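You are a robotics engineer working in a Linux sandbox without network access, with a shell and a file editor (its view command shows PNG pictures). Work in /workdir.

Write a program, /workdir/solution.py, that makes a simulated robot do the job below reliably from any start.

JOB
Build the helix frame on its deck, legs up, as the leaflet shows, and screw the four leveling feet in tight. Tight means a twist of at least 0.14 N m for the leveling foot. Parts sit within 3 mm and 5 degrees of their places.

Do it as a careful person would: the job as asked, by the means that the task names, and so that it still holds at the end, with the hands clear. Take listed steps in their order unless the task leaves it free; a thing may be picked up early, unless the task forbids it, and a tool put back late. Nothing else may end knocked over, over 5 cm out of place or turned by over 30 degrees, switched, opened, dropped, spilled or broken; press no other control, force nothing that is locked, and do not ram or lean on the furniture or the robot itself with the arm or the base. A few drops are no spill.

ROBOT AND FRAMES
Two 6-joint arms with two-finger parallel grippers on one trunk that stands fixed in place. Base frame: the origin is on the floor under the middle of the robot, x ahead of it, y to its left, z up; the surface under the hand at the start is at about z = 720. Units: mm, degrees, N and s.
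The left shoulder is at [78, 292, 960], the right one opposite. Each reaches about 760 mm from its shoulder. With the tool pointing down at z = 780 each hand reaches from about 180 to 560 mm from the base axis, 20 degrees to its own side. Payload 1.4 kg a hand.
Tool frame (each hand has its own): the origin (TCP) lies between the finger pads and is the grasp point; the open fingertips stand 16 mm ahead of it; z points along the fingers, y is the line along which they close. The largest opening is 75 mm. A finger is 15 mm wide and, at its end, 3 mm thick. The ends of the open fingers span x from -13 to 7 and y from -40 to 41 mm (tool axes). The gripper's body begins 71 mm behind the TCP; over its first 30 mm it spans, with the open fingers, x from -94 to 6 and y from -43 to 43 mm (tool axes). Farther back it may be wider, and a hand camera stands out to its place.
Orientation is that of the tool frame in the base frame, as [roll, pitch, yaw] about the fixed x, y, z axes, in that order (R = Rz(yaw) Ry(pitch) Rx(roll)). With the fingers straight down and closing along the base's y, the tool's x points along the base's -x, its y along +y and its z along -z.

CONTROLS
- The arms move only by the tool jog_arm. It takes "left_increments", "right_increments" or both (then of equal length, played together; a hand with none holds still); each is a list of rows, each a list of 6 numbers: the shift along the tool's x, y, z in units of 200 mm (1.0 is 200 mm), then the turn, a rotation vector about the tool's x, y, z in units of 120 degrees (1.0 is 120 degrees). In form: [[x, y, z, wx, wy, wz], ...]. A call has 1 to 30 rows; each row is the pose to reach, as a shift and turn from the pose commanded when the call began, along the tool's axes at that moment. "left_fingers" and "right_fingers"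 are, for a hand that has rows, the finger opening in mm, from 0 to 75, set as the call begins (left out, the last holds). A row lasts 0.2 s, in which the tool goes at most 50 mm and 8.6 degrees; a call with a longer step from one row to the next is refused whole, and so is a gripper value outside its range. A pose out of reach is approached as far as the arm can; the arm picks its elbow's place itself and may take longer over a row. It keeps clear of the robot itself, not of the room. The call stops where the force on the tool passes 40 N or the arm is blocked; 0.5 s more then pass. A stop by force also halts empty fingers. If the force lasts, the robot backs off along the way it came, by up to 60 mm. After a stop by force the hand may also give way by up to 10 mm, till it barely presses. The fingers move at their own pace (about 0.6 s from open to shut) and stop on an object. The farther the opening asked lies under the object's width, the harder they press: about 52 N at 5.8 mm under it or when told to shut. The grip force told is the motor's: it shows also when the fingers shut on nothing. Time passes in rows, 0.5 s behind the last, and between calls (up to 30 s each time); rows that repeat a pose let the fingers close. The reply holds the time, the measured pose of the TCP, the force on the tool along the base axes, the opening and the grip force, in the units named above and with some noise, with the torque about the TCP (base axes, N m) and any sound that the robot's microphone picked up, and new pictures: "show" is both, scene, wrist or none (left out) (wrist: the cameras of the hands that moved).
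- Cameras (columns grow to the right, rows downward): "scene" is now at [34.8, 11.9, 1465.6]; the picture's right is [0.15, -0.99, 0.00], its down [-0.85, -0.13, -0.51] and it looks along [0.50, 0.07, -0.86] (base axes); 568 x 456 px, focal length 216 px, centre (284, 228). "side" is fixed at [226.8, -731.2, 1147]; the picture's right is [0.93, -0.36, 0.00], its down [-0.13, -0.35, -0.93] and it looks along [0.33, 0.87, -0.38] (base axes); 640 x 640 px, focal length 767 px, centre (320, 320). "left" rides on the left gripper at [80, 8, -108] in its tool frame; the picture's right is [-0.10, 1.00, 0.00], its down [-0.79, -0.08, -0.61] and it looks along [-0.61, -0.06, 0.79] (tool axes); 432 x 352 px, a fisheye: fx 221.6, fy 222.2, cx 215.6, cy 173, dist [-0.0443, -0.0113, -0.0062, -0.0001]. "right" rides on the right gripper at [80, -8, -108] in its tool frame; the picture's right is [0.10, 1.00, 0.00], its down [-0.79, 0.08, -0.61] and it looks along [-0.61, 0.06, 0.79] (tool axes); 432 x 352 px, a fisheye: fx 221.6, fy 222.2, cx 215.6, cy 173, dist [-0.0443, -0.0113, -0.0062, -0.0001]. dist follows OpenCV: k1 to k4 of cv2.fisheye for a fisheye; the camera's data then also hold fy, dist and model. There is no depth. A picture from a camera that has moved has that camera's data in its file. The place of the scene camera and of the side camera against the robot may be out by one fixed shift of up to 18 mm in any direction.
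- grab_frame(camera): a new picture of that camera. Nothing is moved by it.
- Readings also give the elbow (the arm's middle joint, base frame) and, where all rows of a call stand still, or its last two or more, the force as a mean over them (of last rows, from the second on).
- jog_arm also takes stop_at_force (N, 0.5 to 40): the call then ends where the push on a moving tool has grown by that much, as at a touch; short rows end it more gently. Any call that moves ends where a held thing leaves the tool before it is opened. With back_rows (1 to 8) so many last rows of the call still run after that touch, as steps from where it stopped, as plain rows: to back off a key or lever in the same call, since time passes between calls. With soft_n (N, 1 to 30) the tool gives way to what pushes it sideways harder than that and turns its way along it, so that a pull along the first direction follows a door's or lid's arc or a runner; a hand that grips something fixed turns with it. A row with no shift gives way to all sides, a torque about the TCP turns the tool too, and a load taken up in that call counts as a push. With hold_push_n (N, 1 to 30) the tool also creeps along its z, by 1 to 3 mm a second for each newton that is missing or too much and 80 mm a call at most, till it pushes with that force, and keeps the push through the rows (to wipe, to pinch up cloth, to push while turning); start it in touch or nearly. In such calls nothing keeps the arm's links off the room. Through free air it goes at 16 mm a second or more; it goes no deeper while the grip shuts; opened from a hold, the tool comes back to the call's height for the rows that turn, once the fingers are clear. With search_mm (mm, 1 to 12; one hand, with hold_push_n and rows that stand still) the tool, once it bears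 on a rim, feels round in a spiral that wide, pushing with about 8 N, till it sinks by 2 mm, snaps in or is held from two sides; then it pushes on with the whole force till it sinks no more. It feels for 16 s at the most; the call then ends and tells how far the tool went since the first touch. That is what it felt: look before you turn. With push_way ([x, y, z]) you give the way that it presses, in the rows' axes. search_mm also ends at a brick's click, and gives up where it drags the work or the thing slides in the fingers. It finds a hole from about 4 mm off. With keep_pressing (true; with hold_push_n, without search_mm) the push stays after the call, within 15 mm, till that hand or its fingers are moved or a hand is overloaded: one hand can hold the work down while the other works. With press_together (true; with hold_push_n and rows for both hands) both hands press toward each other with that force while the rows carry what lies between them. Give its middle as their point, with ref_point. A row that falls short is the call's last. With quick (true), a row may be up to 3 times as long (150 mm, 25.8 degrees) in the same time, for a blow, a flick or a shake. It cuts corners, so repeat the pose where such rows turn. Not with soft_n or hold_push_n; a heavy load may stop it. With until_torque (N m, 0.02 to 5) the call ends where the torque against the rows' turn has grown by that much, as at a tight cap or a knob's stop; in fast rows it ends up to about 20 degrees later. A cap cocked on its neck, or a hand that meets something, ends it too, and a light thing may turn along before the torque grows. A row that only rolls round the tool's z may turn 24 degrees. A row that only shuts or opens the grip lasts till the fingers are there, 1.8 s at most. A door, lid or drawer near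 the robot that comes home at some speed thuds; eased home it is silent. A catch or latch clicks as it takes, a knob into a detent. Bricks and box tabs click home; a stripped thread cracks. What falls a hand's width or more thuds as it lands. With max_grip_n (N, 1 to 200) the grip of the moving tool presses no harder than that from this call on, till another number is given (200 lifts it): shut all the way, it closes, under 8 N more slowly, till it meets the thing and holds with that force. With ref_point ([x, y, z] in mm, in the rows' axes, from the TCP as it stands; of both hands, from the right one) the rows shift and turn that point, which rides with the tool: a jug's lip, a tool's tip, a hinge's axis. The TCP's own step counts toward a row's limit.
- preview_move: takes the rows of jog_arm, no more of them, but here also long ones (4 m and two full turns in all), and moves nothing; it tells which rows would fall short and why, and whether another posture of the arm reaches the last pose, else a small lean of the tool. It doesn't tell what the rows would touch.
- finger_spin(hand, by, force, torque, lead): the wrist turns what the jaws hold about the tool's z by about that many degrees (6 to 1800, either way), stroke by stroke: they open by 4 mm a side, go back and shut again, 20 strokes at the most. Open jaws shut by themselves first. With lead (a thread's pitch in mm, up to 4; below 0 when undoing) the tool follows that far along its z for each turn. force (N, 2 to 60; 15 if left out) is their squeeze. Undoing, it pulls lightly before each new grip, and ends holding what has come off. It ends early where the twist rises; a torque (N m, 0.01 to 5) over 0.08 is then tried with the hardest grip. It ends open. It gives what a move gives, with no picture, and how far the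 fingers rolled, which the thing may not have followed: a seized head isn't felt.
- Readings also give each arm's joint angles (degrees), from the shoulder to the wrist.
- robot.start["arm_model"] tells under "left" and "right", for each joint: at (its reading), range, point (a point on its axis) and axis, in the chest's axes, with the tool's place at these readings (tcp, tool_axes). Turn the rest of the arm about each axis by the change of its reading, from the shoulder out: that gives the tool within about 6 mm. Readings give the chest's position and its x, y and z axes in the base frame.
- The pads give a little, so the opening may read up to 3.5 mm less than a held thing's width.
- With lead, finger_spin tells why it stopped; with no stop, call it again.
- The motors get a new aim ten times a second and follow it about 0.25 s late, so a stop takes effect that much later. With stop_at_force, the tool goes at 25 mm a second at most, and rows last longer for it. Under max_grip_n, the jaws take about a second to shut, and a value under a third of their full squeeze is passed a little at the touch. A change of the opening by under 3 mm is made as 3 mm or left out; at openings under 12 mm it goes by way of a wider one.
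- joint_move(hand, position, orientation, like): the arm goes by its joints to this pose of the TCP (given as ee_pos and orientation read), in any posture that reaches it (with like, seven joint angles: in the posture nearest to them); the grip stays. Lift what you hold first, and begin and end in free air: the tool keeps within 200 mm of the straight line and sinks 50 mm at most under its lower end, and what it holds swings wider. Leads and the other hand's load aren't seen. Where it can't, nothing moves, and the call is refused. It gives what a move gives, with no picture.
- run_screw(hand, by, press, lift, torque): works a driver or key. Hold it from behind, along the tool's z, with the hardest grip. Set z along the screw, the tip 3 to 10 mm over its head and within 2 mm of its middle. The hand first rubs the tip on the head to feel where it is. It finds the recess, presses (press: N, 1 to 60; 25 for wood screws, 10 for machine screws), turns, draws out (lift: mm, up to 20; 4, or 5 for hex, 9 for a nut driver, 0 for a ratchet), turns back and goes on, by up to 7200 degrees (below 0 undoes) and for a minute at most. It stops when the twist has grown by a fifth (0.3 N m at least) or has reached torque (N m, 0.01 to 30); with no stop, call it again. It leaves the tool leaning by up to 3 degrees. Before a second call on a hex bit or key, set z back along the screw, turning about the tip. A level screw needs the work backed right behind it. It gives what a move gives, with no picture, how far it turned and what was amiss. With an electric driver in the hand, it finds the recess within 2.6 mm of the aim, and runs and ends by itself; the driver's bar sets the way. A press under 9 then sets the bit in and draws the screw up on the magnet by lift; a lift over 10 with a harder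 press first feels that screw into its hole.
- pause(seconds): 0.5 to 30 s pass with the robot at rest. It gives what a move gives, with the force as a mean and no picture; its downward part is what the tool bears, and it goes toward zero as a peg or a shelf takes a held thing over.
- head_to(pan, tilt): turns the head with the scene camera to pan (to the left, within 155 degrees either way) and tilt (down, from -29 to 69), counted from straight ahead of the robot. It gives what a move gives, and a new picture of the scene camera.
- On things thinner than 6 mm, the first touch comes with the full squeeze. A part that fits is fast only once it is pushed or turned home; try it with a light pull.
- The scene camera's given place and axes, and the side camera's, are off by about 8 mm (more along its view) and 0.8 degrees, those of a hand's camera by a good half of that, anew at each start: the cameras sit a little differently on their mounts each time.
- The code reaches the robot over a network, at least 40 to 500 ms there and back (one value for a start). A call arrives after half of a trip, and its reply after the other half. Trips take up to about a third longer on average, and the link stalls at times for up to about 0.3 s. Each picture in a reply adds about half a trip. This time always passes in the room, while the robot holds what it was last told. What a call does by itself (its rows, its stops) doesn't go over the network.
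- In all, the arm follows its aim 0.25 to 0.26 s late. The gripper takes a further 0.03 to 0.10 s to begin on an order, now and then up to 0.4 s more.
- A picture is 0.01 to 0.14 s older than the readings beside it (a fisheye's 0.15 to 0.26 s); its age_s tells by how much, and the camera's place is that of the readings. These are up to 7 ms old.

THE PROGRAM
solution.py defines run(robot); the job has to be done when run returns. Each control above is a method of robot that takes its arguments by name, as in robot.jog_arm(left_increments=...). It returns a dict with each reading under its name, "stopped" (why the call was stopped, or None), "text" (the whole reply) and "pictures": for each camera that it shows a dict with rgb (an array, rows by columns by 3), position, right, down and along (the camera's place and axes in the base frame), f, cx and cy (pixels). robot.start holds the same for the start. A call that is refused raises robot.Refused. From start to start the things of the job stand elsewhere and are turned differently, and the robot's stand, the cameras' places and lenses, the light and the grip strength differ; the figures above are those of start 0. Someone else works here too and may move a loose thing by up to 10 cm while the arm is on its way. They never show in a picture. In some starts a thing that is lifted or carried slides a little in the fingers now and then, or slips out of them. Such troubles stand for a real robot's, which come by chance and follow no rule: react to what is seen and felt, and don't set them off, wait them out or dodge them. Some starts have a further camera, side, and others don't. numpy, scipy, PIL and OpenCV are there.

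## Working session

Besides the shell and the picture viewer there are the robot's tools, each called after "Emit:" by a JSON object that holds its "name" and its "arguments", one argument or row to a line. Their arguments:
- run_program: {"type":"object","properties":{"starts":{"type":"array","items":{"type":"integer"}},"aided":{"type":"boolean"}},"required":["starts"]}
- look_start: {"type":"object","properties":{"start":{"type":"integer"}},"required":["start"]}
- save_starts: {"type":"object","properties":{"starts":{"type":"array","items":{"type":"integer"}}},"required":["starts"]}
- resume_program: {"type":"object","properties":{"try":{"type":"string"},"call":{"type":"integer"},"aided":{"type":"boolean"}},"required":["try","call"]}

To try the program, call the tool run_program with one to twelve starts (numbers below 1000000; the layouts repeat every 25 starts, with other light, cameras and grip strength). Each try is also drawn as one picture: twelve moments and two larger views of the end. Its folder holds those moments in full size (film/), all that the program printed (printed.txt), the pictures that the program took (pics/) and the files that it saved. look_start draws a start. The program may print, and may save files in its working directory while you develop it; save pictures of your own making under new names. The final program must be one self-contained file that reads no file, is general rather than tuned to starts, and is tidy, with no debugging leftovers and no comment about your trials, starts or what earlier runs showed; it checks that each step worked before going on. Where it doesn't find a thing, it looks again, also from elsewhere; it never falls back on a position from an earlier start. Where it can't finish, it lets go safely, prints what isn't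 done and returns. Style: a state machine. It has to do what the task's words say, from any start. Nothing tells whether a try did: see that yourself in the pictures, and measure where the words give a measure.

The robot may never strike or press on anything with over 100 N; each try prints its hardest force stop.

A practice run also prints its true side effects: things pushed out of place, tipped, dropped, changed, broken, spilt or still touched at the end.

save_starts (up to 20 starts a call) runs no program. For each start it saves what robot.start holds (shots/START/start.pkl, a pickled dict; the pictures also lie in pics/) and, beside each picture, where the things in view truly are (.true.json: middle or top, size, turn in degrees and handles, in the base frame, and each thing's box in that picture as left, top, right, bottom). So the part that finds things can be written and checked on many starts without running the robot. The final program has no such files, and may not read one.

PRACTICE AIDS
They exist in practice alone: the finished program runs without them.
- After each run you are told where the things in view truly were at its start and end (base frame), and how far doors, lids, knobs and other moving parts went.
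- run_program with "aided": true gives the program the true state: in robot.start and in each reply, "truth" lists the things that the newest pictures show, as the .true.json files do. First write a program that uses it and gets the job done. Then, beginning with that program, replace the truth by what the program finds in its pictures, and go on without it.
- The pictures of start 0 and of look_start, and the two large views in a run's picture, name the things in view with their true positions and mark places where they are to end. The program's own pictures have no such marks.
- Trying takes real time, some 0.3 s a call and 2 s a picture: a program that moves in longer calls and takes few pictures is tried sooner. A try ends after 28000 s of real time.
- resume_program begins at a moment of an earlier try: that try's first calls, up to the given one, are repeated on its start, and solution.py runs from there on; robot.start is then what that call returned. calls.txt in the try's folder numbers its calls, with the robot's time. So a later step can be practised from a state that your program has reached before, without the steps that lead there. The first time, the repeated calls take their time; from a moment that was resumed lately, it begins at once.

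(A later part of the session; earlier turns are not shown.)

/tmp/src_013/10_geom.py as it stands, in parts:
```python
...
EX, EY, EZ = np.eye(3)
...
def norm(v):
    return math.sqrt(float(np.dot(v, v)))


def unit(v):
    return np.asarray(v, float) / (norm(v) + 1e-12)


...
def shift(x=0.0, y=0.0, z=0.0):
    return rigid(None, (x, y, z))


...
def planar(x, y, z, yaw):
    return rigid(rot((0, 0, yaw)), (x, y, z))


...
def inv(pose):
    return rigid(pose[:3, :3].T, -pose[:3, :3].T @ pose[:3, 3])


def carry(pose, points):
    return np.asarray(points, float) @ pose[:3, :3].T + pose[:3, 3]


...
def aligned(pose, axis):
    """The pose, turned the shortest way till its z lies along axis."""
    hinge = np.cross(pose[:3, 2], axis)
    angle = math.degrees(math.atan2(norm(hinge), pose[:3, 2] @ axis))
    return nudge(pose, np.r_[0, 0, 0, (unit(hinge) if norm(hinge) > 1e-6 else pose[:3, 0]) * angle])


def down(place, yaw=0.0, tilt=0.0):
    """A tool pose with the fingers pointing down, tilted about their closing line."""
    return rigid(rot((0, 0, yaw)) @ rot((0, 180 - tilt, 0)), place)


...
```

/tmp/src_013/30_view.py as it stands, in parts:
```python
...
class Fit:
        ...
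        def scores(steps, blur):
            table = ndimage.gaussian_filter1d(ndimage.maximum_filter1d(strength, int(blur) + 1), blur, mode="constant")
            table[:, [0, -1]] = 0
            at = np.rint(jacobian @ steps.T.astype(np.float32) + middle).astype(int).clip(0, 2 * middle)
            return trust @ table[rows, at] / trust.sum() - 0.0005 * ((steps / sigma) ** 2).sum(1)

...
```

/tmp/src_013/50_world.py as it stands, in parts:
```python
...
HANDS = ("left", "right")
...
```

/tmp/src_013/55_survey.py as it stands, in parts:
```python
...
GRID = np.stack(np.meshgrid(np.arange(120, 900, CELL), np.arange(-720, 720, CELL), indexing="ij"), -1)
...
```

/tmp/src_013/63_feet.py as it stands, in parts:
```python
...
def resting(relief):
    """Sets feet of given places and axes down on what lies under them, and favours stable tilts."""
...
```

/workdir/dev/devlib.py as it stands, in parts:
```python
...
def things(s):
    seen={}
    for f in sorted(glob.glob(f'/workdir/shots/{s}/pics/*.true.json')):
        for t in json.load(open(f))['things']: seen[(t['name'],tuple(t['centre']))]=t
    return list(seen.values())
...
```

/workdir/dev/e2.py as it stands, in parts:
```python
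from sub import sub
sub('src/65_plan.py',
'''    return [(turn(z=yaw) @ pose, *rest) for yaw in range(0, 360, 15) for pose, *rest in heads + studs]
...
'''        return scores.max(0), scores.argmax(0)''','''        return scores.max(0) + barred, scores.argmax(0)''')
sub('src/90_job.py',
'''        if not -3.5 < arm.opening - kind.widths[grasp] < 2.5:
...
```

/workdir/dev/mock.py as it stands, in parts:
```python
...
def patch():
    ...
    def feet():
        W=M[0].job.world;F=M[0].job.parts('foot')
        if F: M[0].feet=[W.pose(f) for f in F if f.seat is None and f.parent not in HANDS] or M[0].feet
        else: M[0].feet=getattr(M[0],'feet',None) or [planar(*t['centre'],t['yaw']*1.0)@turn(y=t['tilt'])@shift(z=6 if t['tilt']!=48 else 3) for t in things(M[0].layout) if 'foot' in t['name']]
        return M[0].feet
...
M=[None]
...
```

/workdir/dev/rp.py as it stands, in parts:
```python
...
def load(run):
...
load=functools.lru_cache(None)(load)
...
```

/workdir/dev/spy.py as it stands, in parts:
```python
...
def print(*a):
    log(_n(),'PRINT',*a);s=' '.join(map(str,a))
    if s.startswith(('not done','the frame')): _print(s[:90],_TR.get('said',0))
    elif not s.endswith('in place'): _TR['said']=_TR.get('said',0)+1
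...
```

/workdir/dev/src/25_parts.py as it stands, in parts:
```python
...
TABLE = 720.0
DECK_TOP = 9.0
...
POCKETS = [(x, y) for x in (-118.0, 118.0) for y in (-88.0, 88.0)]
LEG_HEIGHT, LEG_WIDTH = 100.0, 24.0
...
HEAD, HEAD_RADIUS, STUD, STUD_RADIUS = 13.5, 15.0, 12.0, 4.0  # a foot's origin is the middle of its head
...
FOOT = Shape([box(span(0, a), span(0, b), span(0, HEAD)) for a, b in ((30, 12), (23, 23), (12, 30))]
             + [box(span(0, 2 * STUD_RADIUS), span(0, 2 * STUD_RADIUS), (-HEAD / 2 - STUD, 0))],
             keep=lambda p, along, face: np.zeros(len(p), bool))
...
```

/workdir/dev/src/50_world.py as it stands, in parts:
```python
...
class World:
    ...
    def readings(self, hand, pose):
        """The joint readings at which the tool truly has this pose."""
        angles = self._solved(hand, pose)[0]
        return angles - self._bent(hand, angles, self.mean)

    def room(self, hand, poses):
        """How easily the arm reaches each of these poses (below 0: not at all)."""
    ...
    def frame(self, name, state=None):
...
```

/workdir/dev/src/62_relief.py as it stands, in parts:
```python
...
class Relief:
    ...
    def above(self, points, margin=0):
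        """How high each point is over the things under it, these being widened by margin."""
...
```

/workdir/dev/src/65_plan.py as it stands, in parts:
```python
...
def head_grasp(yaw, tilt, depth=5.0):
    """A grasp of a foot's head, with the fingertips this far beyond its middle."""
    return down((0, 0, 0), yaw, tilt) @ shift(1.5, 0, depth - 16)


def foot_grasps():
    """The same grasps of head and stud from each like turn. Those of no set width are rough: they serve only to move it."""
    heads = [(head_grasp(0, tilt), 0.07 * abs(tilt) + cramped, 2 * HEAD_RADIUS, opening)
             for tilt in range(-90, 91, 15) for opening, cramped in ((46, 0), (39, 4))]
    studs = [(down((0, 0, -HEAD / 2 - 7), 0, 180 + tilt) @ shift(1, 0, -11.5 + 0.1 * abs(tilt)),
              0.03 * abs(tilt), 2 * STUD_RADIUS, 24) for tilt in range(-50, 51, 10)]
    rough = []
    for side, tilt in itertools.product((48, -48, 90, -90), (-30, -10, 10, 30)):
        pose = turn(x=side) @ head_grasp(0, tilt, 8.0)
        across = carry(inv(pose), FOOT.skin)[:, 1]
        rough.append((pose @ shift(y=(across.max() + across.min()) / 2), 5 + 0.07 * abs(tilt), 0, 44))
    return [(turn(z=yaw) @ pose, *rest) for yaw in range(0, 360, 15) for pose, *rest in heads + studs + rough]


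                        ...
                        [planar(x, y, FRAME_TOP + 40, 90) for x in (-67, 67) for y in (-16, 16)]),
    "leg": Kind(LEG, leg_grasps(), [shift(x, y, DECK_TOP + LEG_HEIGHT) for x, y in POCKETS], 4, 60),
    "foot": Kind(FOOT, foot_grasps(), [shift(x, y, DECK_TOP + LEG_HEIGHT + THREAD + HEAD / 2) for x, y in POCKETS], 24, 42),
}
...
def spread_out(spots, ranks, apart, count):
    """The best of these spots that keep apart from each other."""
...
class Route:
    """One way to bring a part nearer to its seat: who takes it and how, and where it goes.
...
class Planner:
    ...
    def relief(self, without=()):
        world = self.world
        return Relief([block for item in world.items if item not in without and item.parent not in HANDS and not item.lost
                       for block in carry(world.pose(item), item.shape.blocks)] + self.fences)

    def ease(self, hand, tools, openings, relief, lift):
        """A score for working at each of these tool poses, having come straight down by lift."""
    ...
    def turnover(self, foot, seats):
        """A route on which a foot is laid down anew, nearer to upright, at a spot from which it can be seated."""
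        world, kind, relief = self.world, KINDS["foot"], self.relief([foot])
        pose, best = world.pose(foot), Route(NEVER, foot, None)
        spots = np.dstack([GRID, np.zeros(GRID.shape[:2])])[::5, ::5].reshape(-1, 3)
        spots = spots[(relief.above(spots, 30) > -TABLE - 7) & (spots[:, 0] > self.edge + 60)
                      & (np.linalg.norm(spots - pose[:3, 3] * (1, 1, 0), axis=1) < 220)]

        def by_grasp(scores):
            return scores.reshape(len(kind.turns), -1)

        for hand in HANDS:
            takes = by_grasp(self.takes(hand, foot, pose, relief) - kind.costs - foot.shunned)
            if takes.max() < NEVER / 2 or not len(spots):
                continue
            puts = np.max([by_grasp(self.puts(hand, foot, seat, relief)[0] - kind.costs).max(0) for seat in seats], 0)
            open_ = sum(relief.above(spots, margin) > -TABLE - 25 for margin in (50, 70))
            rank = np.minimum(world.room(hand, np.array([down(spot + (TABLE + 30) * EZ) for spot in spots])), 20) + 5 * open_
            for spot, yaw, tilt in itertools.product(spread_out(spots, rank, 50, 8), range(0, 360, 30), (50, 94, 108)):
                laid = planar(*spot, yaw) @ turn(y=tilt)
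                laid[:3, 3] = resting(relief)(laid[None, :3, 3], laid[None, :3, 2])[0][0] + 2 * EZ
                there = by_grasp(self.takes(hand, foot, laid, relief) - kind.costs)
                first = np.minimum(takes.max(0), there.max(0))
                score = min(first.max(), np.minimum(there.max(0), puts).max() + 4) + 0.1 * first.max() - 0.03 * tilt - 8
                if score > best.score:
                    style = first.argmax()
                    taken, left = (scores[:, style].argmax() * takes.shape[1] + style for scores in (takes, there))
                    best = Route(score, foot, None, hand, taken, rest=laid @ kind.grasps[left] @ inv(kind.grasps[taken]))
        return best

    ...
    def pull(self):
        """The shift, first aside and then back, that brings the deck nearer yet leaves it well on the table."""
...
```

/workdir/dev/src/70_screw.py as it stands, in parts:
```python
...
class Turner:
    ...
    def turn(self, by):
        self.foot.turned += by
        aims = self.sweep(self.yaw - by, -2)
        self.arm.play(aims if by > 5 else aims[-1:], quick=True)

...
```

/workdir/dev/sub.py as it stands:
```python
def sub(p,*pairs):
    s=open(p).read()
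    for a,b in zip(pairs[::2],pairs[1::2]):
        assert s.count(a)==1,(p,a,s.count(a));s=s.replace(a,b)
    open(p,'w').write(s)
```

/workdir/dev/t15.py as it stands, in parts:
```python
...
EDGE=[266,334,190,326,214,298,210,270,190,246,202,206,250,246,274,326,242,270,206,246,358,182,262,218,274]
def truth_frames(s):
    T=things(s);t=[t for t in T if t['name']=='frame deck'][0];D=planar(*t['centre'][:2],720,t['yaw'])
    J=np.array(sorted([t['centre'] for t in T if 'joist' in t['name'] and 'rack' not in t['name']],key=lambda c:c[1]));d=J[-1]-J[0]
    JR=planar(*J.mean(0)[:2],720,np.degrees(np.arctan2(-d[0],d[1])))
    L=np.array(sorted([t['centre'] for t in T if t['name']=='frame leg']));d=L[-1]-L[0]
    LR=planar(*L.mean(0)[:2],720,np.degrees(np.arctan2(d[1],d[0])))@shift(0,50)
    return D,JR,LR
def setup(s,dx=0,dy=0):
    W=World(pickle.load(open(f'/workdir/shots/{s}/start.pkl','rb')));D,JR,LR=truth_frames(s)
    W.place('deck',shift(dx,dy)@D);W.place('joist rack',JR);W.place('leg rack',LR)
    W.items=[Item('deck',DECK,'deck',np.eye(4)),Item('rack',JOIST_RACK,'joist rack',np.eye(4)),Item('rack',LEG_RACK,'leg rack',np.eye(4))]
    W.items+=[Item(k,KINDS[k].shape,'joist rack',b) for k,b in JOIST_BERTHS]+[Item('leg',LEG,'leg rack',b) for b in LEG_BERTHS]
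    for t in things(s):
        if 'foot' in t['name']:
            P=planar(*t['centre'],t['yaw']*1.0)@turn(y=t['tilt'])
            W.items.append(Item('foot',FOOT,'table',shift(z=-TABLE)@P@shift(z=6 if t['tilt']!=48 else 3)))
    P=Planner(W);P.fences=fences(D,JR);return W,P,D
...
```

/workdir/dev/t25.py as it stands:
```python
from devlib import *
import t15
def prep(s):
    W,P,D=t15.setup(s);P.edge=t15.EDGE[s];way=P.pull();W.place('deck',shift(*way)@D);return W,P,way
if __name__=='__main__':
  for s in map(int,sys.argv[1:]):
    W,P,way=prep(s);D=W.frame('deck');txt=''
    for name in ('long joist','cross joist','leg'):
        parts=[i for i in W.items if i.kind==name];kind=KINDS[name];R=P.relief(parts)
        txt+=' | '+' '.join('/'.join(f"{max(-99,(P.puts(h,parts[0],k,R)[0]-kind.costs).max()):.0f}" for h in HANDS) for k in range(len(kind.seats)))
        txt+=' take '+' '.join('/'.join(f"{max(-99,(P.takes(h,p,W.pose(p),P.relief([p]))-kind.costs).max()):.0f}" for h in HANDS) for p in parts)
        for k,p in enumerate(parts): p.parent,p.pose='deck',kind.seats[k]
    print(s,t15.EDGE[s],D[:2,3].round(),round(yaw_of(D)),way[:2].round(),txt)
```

```bash
cd /workdir/dev && cat > e3.py <<'E'
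from sub import sub
sub('mock.py','''[planar(*t['centre'],t['yaw']*1.0)@turn(y=t['tilt'])@shift(z=6 if t['tilt']!=48 else 3) for t in things(M[0].layout) if 'foot' in t['name']]''','''t15.true_feet(M[0].layout)''')
sub('t15.py','''def setup(s,dx=0,dy=0):''','''def true_feet(s):
    LR=truth_frames(s)[2];out=[];fit=pickle.load(open('/workdir/dev/feet_fit.pkl','rb'))
    for k,t in enumerate(t for t in things(s) if 'foot' in t['name']):
        y=carry(inv(LR),t['centre'])[1];d=fit[s,k][:3,2]*(1,1,0) if (s,k) in fit else np.array([.2,1 if y>50 else -1,0])
        a=np.radians(t['tilt']);out.append(aligned(shift(*t['centre']),LR[:3,:3]@(unit(d)*np.sin(a)+EZ*np.cos(a)))@shift(z=6))
    return out
def setup(s,dx=0,dy=0):''')
E
python3 e3.py; python3 t29.py 1 5 7 10 16 19 23 4 2 14
```

```text
1  cL13 cL14 gR13 gR15 gR10 gR16 fR14 fR15 seats [1, 3] [array([327.,   5.]), array([561., -22.])]
  puts {('left', 1): 16, ('left', 3): 13, ('right', 1): 16, ('right', 3): 13}
  foot [ 512. -272.  727.] [ 0. -0. -1.] None False {'left': -1000, 'right': 16} {'left': 9, 'right': 66}
  foot [ 657. -409.  733.] [ 0. -0. -1.] None False {'left': -1000, 'right': 10} {'left': -83, 'right': 45}
5 ok
7  cL15 gR13 gR16 gR16 gR16 fR14 fR14 fR16 seats [1] [array([443.,  86.])]
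  puts {('left', 1): 16, ('right', 1): 14}
  foot [ 370. -278.  741.] [0.42 0.6  0.68] None False {'left': -1000, 'right': -1000} {'left': 45, 'right': 58}
10  gR14 gR16 gR16 gR16 fRt3 fR10 fR14 fR14 seats [3] [array([471.,  -4.])]
  puts {('left', 3): 14, ('right', 3): 14}
  foot [ 480. -392.  741.] [-0.55 -0.5   0.67] None False {'left': -1000, 'right': -1000} {'left': -24, 'right': 61}
16 ok
19  cL16 gR13 gR15 gR16 gR16 fR10 fR16 fR16 seats [1] [array([ 256., -164.])]
  puts {('left', 1): 14, ('right', 1): 16}
  foot [ 564. -348.  741.] [ 0.12 -0.73  0.67] None False {'left': -1000, 'right': -1000} {'left': -30, 'right': 67}
23 ok
4 ok
2 ok
14 ok
```

```bash
cd /workdir/dev && cat > e4.py <<'E'
from sub import sub
sub('src/65_plan.py',
'''    rough = []
    for side, tilt in itertools.product((48, -48, 90, -90), (-30, -10, 10, 30)):
        pose = turn(x=side) @ head_grasp(0, tilt, 8.0)
        across = carry(inv(pose), FOOT.skin)[:, 1]
        rough.append((pose @ shift(y=(across.max() + across.min()) / 2), 5 + 0.07 * abs(tilt), 0, 44))
''','''    rough = [(shift(z=-STUD / 2) @ turn(x=side) @ head_grasp(0, 0), 4, 0, 42) for side in (90, -90)]
    rough += [(head_grasp(0, tilt, depth), 5 - depth, 0, 42) for tilt in range(-90, 91, 15) for depth in (0, -4)]
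''')
E
python3 e4.py; cat >> t29.py <<'E'
if n==1:
    foot=F[0];relief=P.relief([foot]);pose=W.pose(foot);hand='right'
    spots = np.dstack([GRID, np.zeros(GRID.shape[:2])])[::5, ::5].reshape(-1, 3)
    spots = spots[(relief.above(spots, 30) > -TABLE - 7) & (spots[:, 0] > P.edge + 60)& (np.linalg.norm(spots - pose[:3, 3] * (1, 1, 0), axis=1) < 220)]
    open_ = sum(relief.above(spots, margin) > -TABLE - 25 for margin in (50, 70))
    rank = np.minimum(W.room(hand, np.array([down(spot + (TABLE + 30) * EZ) for spot in spots])), 20) + 5 * open_
    print(len(spots),np.array(spread_out(spots, rank, 50, 8)))
    bg=lambda s:s.reshape(24,-1)
    takes=bg(P.takes(hand,foot,pose,relief)-kind.costs).max(0);print(np.maximum(takes,-9).round())
    puts=np.max([bg(P.puts(hand, foot, seat, relief)[0] - kind.costs).max(0) for seat in seats], 0);print(np.maximum(puts,-9).round())
    for spot in spread_out(spots, rank, 50, 8)[:3]:
      for yaw in range(0,360,60):
        laid = planar(*spot, yaw) @ turn(y=108);laid[:3, 3] = resting(relief)(laid[None, :3, 3], laid[None, :3, 2])[0][0] + 2 * EZ
        there=bg(P.takes(hand, foot, laid, relief) - kind.costs).max(0);print(yaw,np.flatnonzero(there>-99))
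E
python3 t29.py 7 10 19 16 1
```

```text
7 ok
10 ok
19 ok
16 ok
1  cL13 cL14 gR13 gR15 gR10 gR16 fR14 fR15 seats [1, 3] [array([327.,   5.]), array([561., -22.])]
  puts {('left', 1): 16, ('left', 3): 13, ('right', 1): 16, ('right', 3): 13}
  foot [ 512. -272.  727.] [ 0. -0. -1.] None False {'left': -1000, 'right': 16} {'left': 14, 'right': 66}
  foot [ 657. -409.  733.] [ 0. -0. -1.] None False {'left': -1000, 'right': 10} {'left': -78, 'right': 45}
72 [[ 400. -460.    0.]
 [ 400. -400.    0.]
 [ 400. -320.    0.]
 [ 480. -300.    0.]
 [ 400. -260.    0.]
 [ 540. -300.    0.]
 [ 600. -300.    0.]
 [ 620. -240.    0.]]
[-9. -9. -9. -9. -9. -9. -9. -9. -9. -9. -9. -9. -9. -9. -9. -9. -9. -9. -9. -9. -9. -9. -9. -9. -9. -9. -9. -9. -9. 15. 16. 16. 16. 15. 15. 15. -9. -9. -9. -9. -9. -9.
 -9. -9. -9. -9. -9. -9. -9. -9. -9. -9. -9. -9. -9. -9. -9. -9. -9. -9. -9. -9. -9. -9. -9.]
[-9. -9. -9. -9. 11.  7. 13.  9. 14. 10. 15. 11. 16. 12. 15. 11. 14. 10. 13.  9. 10.  6.  9.  5. -9. -9. -9. -9. -9. -9. -9. -9. -9. -9. -9. -9. -9. -9. -9. -9. -9. -9.
 -9. -9. -9. -9. -9. -9. -9. -9. -9. -9. -9. -9. -9. -9. -9. -9. -9. -9. -9. -9. -9. -9. -9.]
0 [24 25 26 27 28 29 37 38 63 64]
60 [ 0  1  2  3 25 26 27 28 35 36 37 39 40 41 42 63 64]
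120 [ 0  1  2  3 36 37 38 39 40 41 42 43 44]
180 [ 0  1  2  3  4  5 39 40 41 42 43 44]
240 [ 0  1  2  3  5 22 23 24 25 26 27 38 39 40 41 42 43 44 61 62 63 64]
300 [25 26 27 28 29 37 38 63 64]
0 [24 25 26 27 28 29 37 38 63 64]
60 [ 0  1 24 25 26 27 28 35 36 37 39 40 62 63 64]
120 [ 0  1  2  3 36 37 39 40 41 42 43 44 62]
180 [ 0  1  2  3  4  5 36 37 38 39 40 41 42 43 44]
240 [ 0  1  2  3 22 23 24 25 26 36 38 39 40 41 42 43 44 61 62 63 64]
300 [24 25 26 27 28 29 36 38 62 63 64]
0 [24 25 26 27 28 29 63 64]
60 [26 27 28 29 35 36 37 64]
120 [ 0  1 37 39 40]
180 [ 0  1  2  3  4  5 36 37 38 39 40 41 42 43 44]
240 [ 0  1  2  3 22 23 24 25 38 39 40 41 42 43 44 61 62 63 64]
300 [24 25 38 63 64]
```

```bash
cd /workdir/dev && cat > e5.py <<'E'
from sub import sub
sub('src/65_plan.py',
'''            for spot, yaw, tilt in itertools.product(spread_out(spots, rank, 50, 8), range(0, 360, 30), (50, 94, 108)):
                laid = planar(*spot, yaw) @ turn(y=tilt)
                laid[:3, 3] = resting(relief)(laid[None, :3, 3], laid[None, :3, 2])[0][0] + 2 * EZ
                there = by_grasp(self.takes(hand, foot, laid, relief) - kind.costs)
                first = np.minimum(takes.max(0), there.max(0))
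                score = min(first.max(), np.minimum(there.max(0), puts).max() + 4) + 0.1 * first.max() - 0.03 * tilt - 8
                if score > best.score:
                    style = first.argmax()
                    taken, left = (scores[:, style].argmax() * takes.shape[1] + style for scores in (takes, there))
                    best = Route(score, foot, None, hand, taken, rest=laid @ kind.grasps[left] @ inv(kind.grasps[taken]))
''','''            for spot, yaw in itertools.product(spread_out(spots, rank, 50, 8), range(0, 360, 30)):
                for tilt in (50, 94, 108):
                    laid = planar(*spot, yaw) @ turn(y=tilt)
                    laid[:3, 3] = resting(relief)(laid[None, :3, 3], laid[None, :3, 2])[0][0] + 2 * EZ
                    there = by_grasp(self.takes(hand, foot, laid, relief) - kind.costs)
                    if tilt < 100:  # laid more steeply, the foot tips back onto its rim
                        second = max(np.minimum(there.max(0), puts).max(), -12)
                    first = np.minimum(takes.max(0), there.max(0))
                    score = min(first.max(), second + 4) + 0.1 * first.max() - 0.03 * tilt - 8
                    if score > best.score:
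                        style = first.argmax()
                        taken, left = (scores[:, style].argmax() * takes.shape[1] + style for scores in (takes, there))
                        best = Route(score, foot, None, hand, taken, rest=laid @ kind.grasps[left] @ inv(kind.grasps[taken]))
''')
E
python3 e5.py; cat > t32.py <<'E'
from devlib import *
from t25 import prep
import t15
for s in (4,19,24):
    world,planner,D=t15.setup(s);planner.edge=t15.EDGE[s];way=planner.pull();relief=planner.relief()
    grasps = np.array([down((i * x, j * y, 38), yaw + flip, tilt) for i in (1, -1) for j in (1, -1) for x, y, yaw in ((101, 86, 90), (116, 71, 0)) for flip in (0, 180) for tilt in range(-20, 41, 10)])
    tools, beyond = world.frame("deck") @ grasps, way + 5 * unit(way)
    for hand in HANDS:
        e=planner.ease(hand, tools, 28, relief, 50);r=world.room(hand, shift(*beyond) @ tools);sc=np.minimum(e,r)- 0.02 * tools[:, 0, 3] + 8 * -tools[:, 2, 2];i=sc.argmax()
        print(s,hand,way,e[i],r[i],tools[i][:3,3],world.readings(hand,tools[i]),world.readings(hand,shift(*beyond)@tools[i]))
E
python3 t32.py;  (python3 mock.py $(seq 0 12) > /tmp/m1.txt & python3 mock.py $(seq 13 24) > /tmp/m2.txt; wait; cat /tmp/m1.txt /tmp/m2.txt | cut -c1-330)
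```

```text
4 left [-43.6   0.    0. ] -1000.0 -27.986960644177277 [ 289.77 -142.53  758.  ] [58.76 74.57 34.14 69.95 90.   48.76] [63.5  64.76 53.94 60.02 90.   53.5 ]
4 right [-43.6   0.    0. ] -1000.0 -27.986960644177277 [ 289.77 -142.53  758.  ] [ 28.77  28.51 124.21  26.48  90.    38.77] [ 33.74  22.41 135.02  21.87  90.    43.74]
19 left [-127.    0.    0.] -1000.0 -20.098820307815167 [ 388.53 -142.94  758.  ] [50.04 85.04 13.51 80.09 90.   48.04] [61.59 65.55 52.36 60.8  90.   59.59]
19 right [-127.    0.    0.] -1000.0 -20.098820307815167 [ 388.53 -142.94  758.  ] [22.67 43.   96.98 38.99 90.   24.67] [ 32.9   24.85 130.83  23.58  90.    34.9 ]
24 left [-113.    0.    0.] -1000.0 -39.806513871528125 [ 406. -251.  758.] [54.72 85.61 13.53 79.5  90.   54.72] [63.74 85.27 13.53 79.84 90.   63.74]
24 right [-113.    0.    0.] -1000.0 8.497618993626809 [ 406. -251.  758.] [  7.14  41.2  100.45  37.35  90.     7.14] [ 10.19  23.38 133.41  22.5   90.    10.19]
0 t=1246 calls=570 pics=287 cpu=24 lL16 lL16 lL16 cL15 cL15 cL15 gRr8 gL16 gR13 gR16 gR16 fL12 fR14 fR16 fR16 {'screw hand': -4} []
1 t=1387 calls=639 pics=327 cpu=43 lL5 lL14 lL16 cLr4 cR12 cL13 cL14 gR13 gR15 gR10 gR16 fRt5 fR7 fR14 fRt-0 fR12 fR12 {'screw hand': -5} []
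2 t=1233 calls=571 pics=283 cpu=24 lR14 lL16 lL16 cLr6 cR14 cL15 cL16 gR13 gR16 gR16 gR16 fR9 fR16 fR16 fR16 {} []
3 t=1280 calls=585 pics=289 cpu=23 lR10 lL14 lL15 cLr7 cR15 cL13 cL15 gR8 gR13 gR16 gR16 fR10 fR11 fR16 fR16 {'screw hand': -5} []
4 t=1340 calls=601 pics=309 cpu=50 lL13 lL14 lL16 cLr8 cR16 cL15 cL16 gR13 gR16 gR16 gR16 fRt3 fRt5 fR9 fR11 fR12 fR16 {'draw_deck limit': 39, 'screw hand': -5} []
5 t=1305 calls=594 pics=303 cpu=36 lL16 lL16 lL16 cL15 cL15 cL15 gRr8 gL16 gR13 gR15 gR16 fRt1 fR7 fR10 fR14 fR16 {'screw hand': -5, 'take hand': -5, 'bring arms': 14} []
6 t=1201 calls=547 pics=275 cpu=22 lL13 lL16 lL16 cL12 cL16 cL16 gR10 gR15 gR16 gR16 fL14 fR15 fR16 fR16 {'screw hand': -4} []
7 t=1267 calls=580 pics=295 cpu=33 lL15 lL16 lL16 cLr7 cR16 cL15 cL15 gR13 gR16 gR16 gR16 fRt3 fR14 fR14 fR14 fR16 {'screw hand': -4} []
8 t=1337 calls=603 pics=309 cpu=48 lL14 lR15 lL16 cLr8 cR16 cL14 cL16 gR15 gR16 gR16 gR16 fRt5 fRt3 fR10 fR11 fR15 fR16 {} []
9 t=1279 calls=594 pics=299 cpu=35 lR14 lL15 lL16 cL12 cL14 cL15 gR13 gR16 gR16 gR16 fRt5 fR11 fR13 fR16 fR16 {'screw hand': -4} []
10 t=1307 calls=603 pics=309 cpu=46 lR14 lL14 lL16 cL12 cL14 cL14 gR14 gR16 gR16 gR16 fRt5 fRt3 fR11 fR14 fR14 fR16 {'take hand': -5, 'screw hand': -5} []
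11 t=1238 calls=562 pics=281 cpu=22 lL14 lL14 lL16 cLr8 cR16 cL14 cL16 gR15 gR16 gR16 gR16 fR12 fR14 fR14 fR16 {'screw hand': -4} []
12 t=1205 calls=549 pics=275 cpu=24 lL16 lL16 lL16 cL12 cL15 cL15 gR10 gR13 gR16 gR16 fR14 fR14 fR16 fR16 {'screw hand': -4} []
13 t=1317 calls=604 pics=303 cpu=36 lL14 lL16 lL16 cLr6 cR14 cL13 cL15 gR11 gR16 gR16 gR16 fRt3 fR11 fR13 fR15 fR16 {'screw hand': -6} []
14 t=1206 calls=548 pics=275 cpu=24 lL15 lL16 lL16 cL12 cL16 cL16 gR10 gR15 gR16 gR16 fR7 fR15 fR16 fR16 {'screw hand': -4} []
15 t=1403 calls=648 pics=327 cpu=36 lL14 lL16 lL16 cLr4 cR12 cL14 cL15 gRr5 gL13 gR15 gR16 gR16 fRt-2 fR11 fR13 fR16 fR16 {'screw hand': -7} []
16 t=1245 calls=568 pics=289 cpu=35 lL12 lL16 lL16 cL14 cL16 cL16 gR10 gR15 gR16 gR16 fRt3 fR10 fR12 fR14 fR15 {'take hand': -4, 'screw hand': -4} []
17 t=1338 calls=601 pics=309 cpu=49 lL15 lL16 lL16 cLr8 cR16 cL15 cL15 gR10 gR13 gR16 gR16 fRt1 fRt-3 fR3 fR7 fR14 fR14 {'screw hand': -4} []
18 t=1204 calls=549 pics=275 cpu=23 lL16 lL16 lL16 cL14 cL16 cL16 gR10 gR15 gR16 gR16 fR14 fL14 fR14 fR14 {'screw hand': -4} []
19 t=1268 calls=578 pics=295 cpu=35 lL15 lL16 lL16 cLr8 cR16 cL15 cL16 gR13 gR15 gR16 gR16 fRt3 fR10 fR12 fR16 fR16 {'draw_deck limit': 45, 'take hand': -6, 'screw hand': -4} []
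20 t=1321 calls=609 pics=303 cpu=23 lLr5 lR14 lL13 lL16 cLr7 cR15 cL13 cL14 gR13 gR15 gR10 gR16 fR10 fR13 fR14 fR16 {'screw hand': -5} []
21 t=1277 calls=593 pics=299 cpu=34 lR15 lL15 lL16 cLr6 cR14 cL14 cL14 gR13 gR16 gR16 gR16 fRt5 fR12 fR14 fR16 fR16 {'screw hand': -4} []
22 t=1381 calls=615 pics=315 cpu=49 lR14 lL15 lL16 cLr8 cR16 cLr8 cR16 cL15 gR13 gR15 gR16 gR16 fRt4 fRt5 fR1 fR10 fR12 fR16 {'take hand': -8} []
23 t=1309 calls=591 pics=303 cpu=53 lL12 lL16 lL16 cL15 cL16 cL16 gR9 gR13 gR16 gR16 fLt-8 fLt1 fL10 fR13 fR14 fR14 {'take hand': -6, 'screw hand': -4} []
24 t=1250 calls=564 pics=281 cpu=22 lR12 lL14 lL16 cL7 cLr8 cR16 cL15 gR13 gR15 gR16 gR16 fR14 fR14 fR14 fR16 {'draw_deck limit': 46, 'screw hand': -5} []
```

```bash
cd /workdir/dev && cat > e6.py <<'E'
from sub import sub
sub('src/90_job.py','((101, 86, 90), (116, 71, 0))','((101, 89, 90), (119, 71, 0))')
sub('src/65_plan.py','''for x, y in POCKETS], 4, 60),
''','''for x, y in POCKETS], 4, 60,
                [shift(x, y, DECK_TOP + LEG_HEIGHT) for x in (-50, 50) for y in (-45, 45)]),
''')
E
python3 e6.py; python3 mock.py 4 0 24 | cut -c1-300; sh mk.sh
```

```text
4 t=1334 calls=600 pics=309 cpu=51 lL13 lL14 lL16 cLr8 cR16 cL15 cL16 gR13 gR16 gR16 gR16 fRt3 fRt5 fR9 fR11 fR12 fR16 {'screw hand': -5} []
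0 t=1242 calls=563 pics=281 cpu=24 lL16 lL16 lL16 cL14 cL14 cL15 gRr8 gL16 gR13 gR15 gR16 fL12 fR14 fR16 fR16 {'screw hand': -4} []
24 t=1277 calls=575 pics=287 cpu=24 lL12 lL14 lL16 cLr8 cR16 cLr8 cR16 cL16 gR13 gR15 gR16 gR16 fR14 fR14 fR14 fR16 {} []
```

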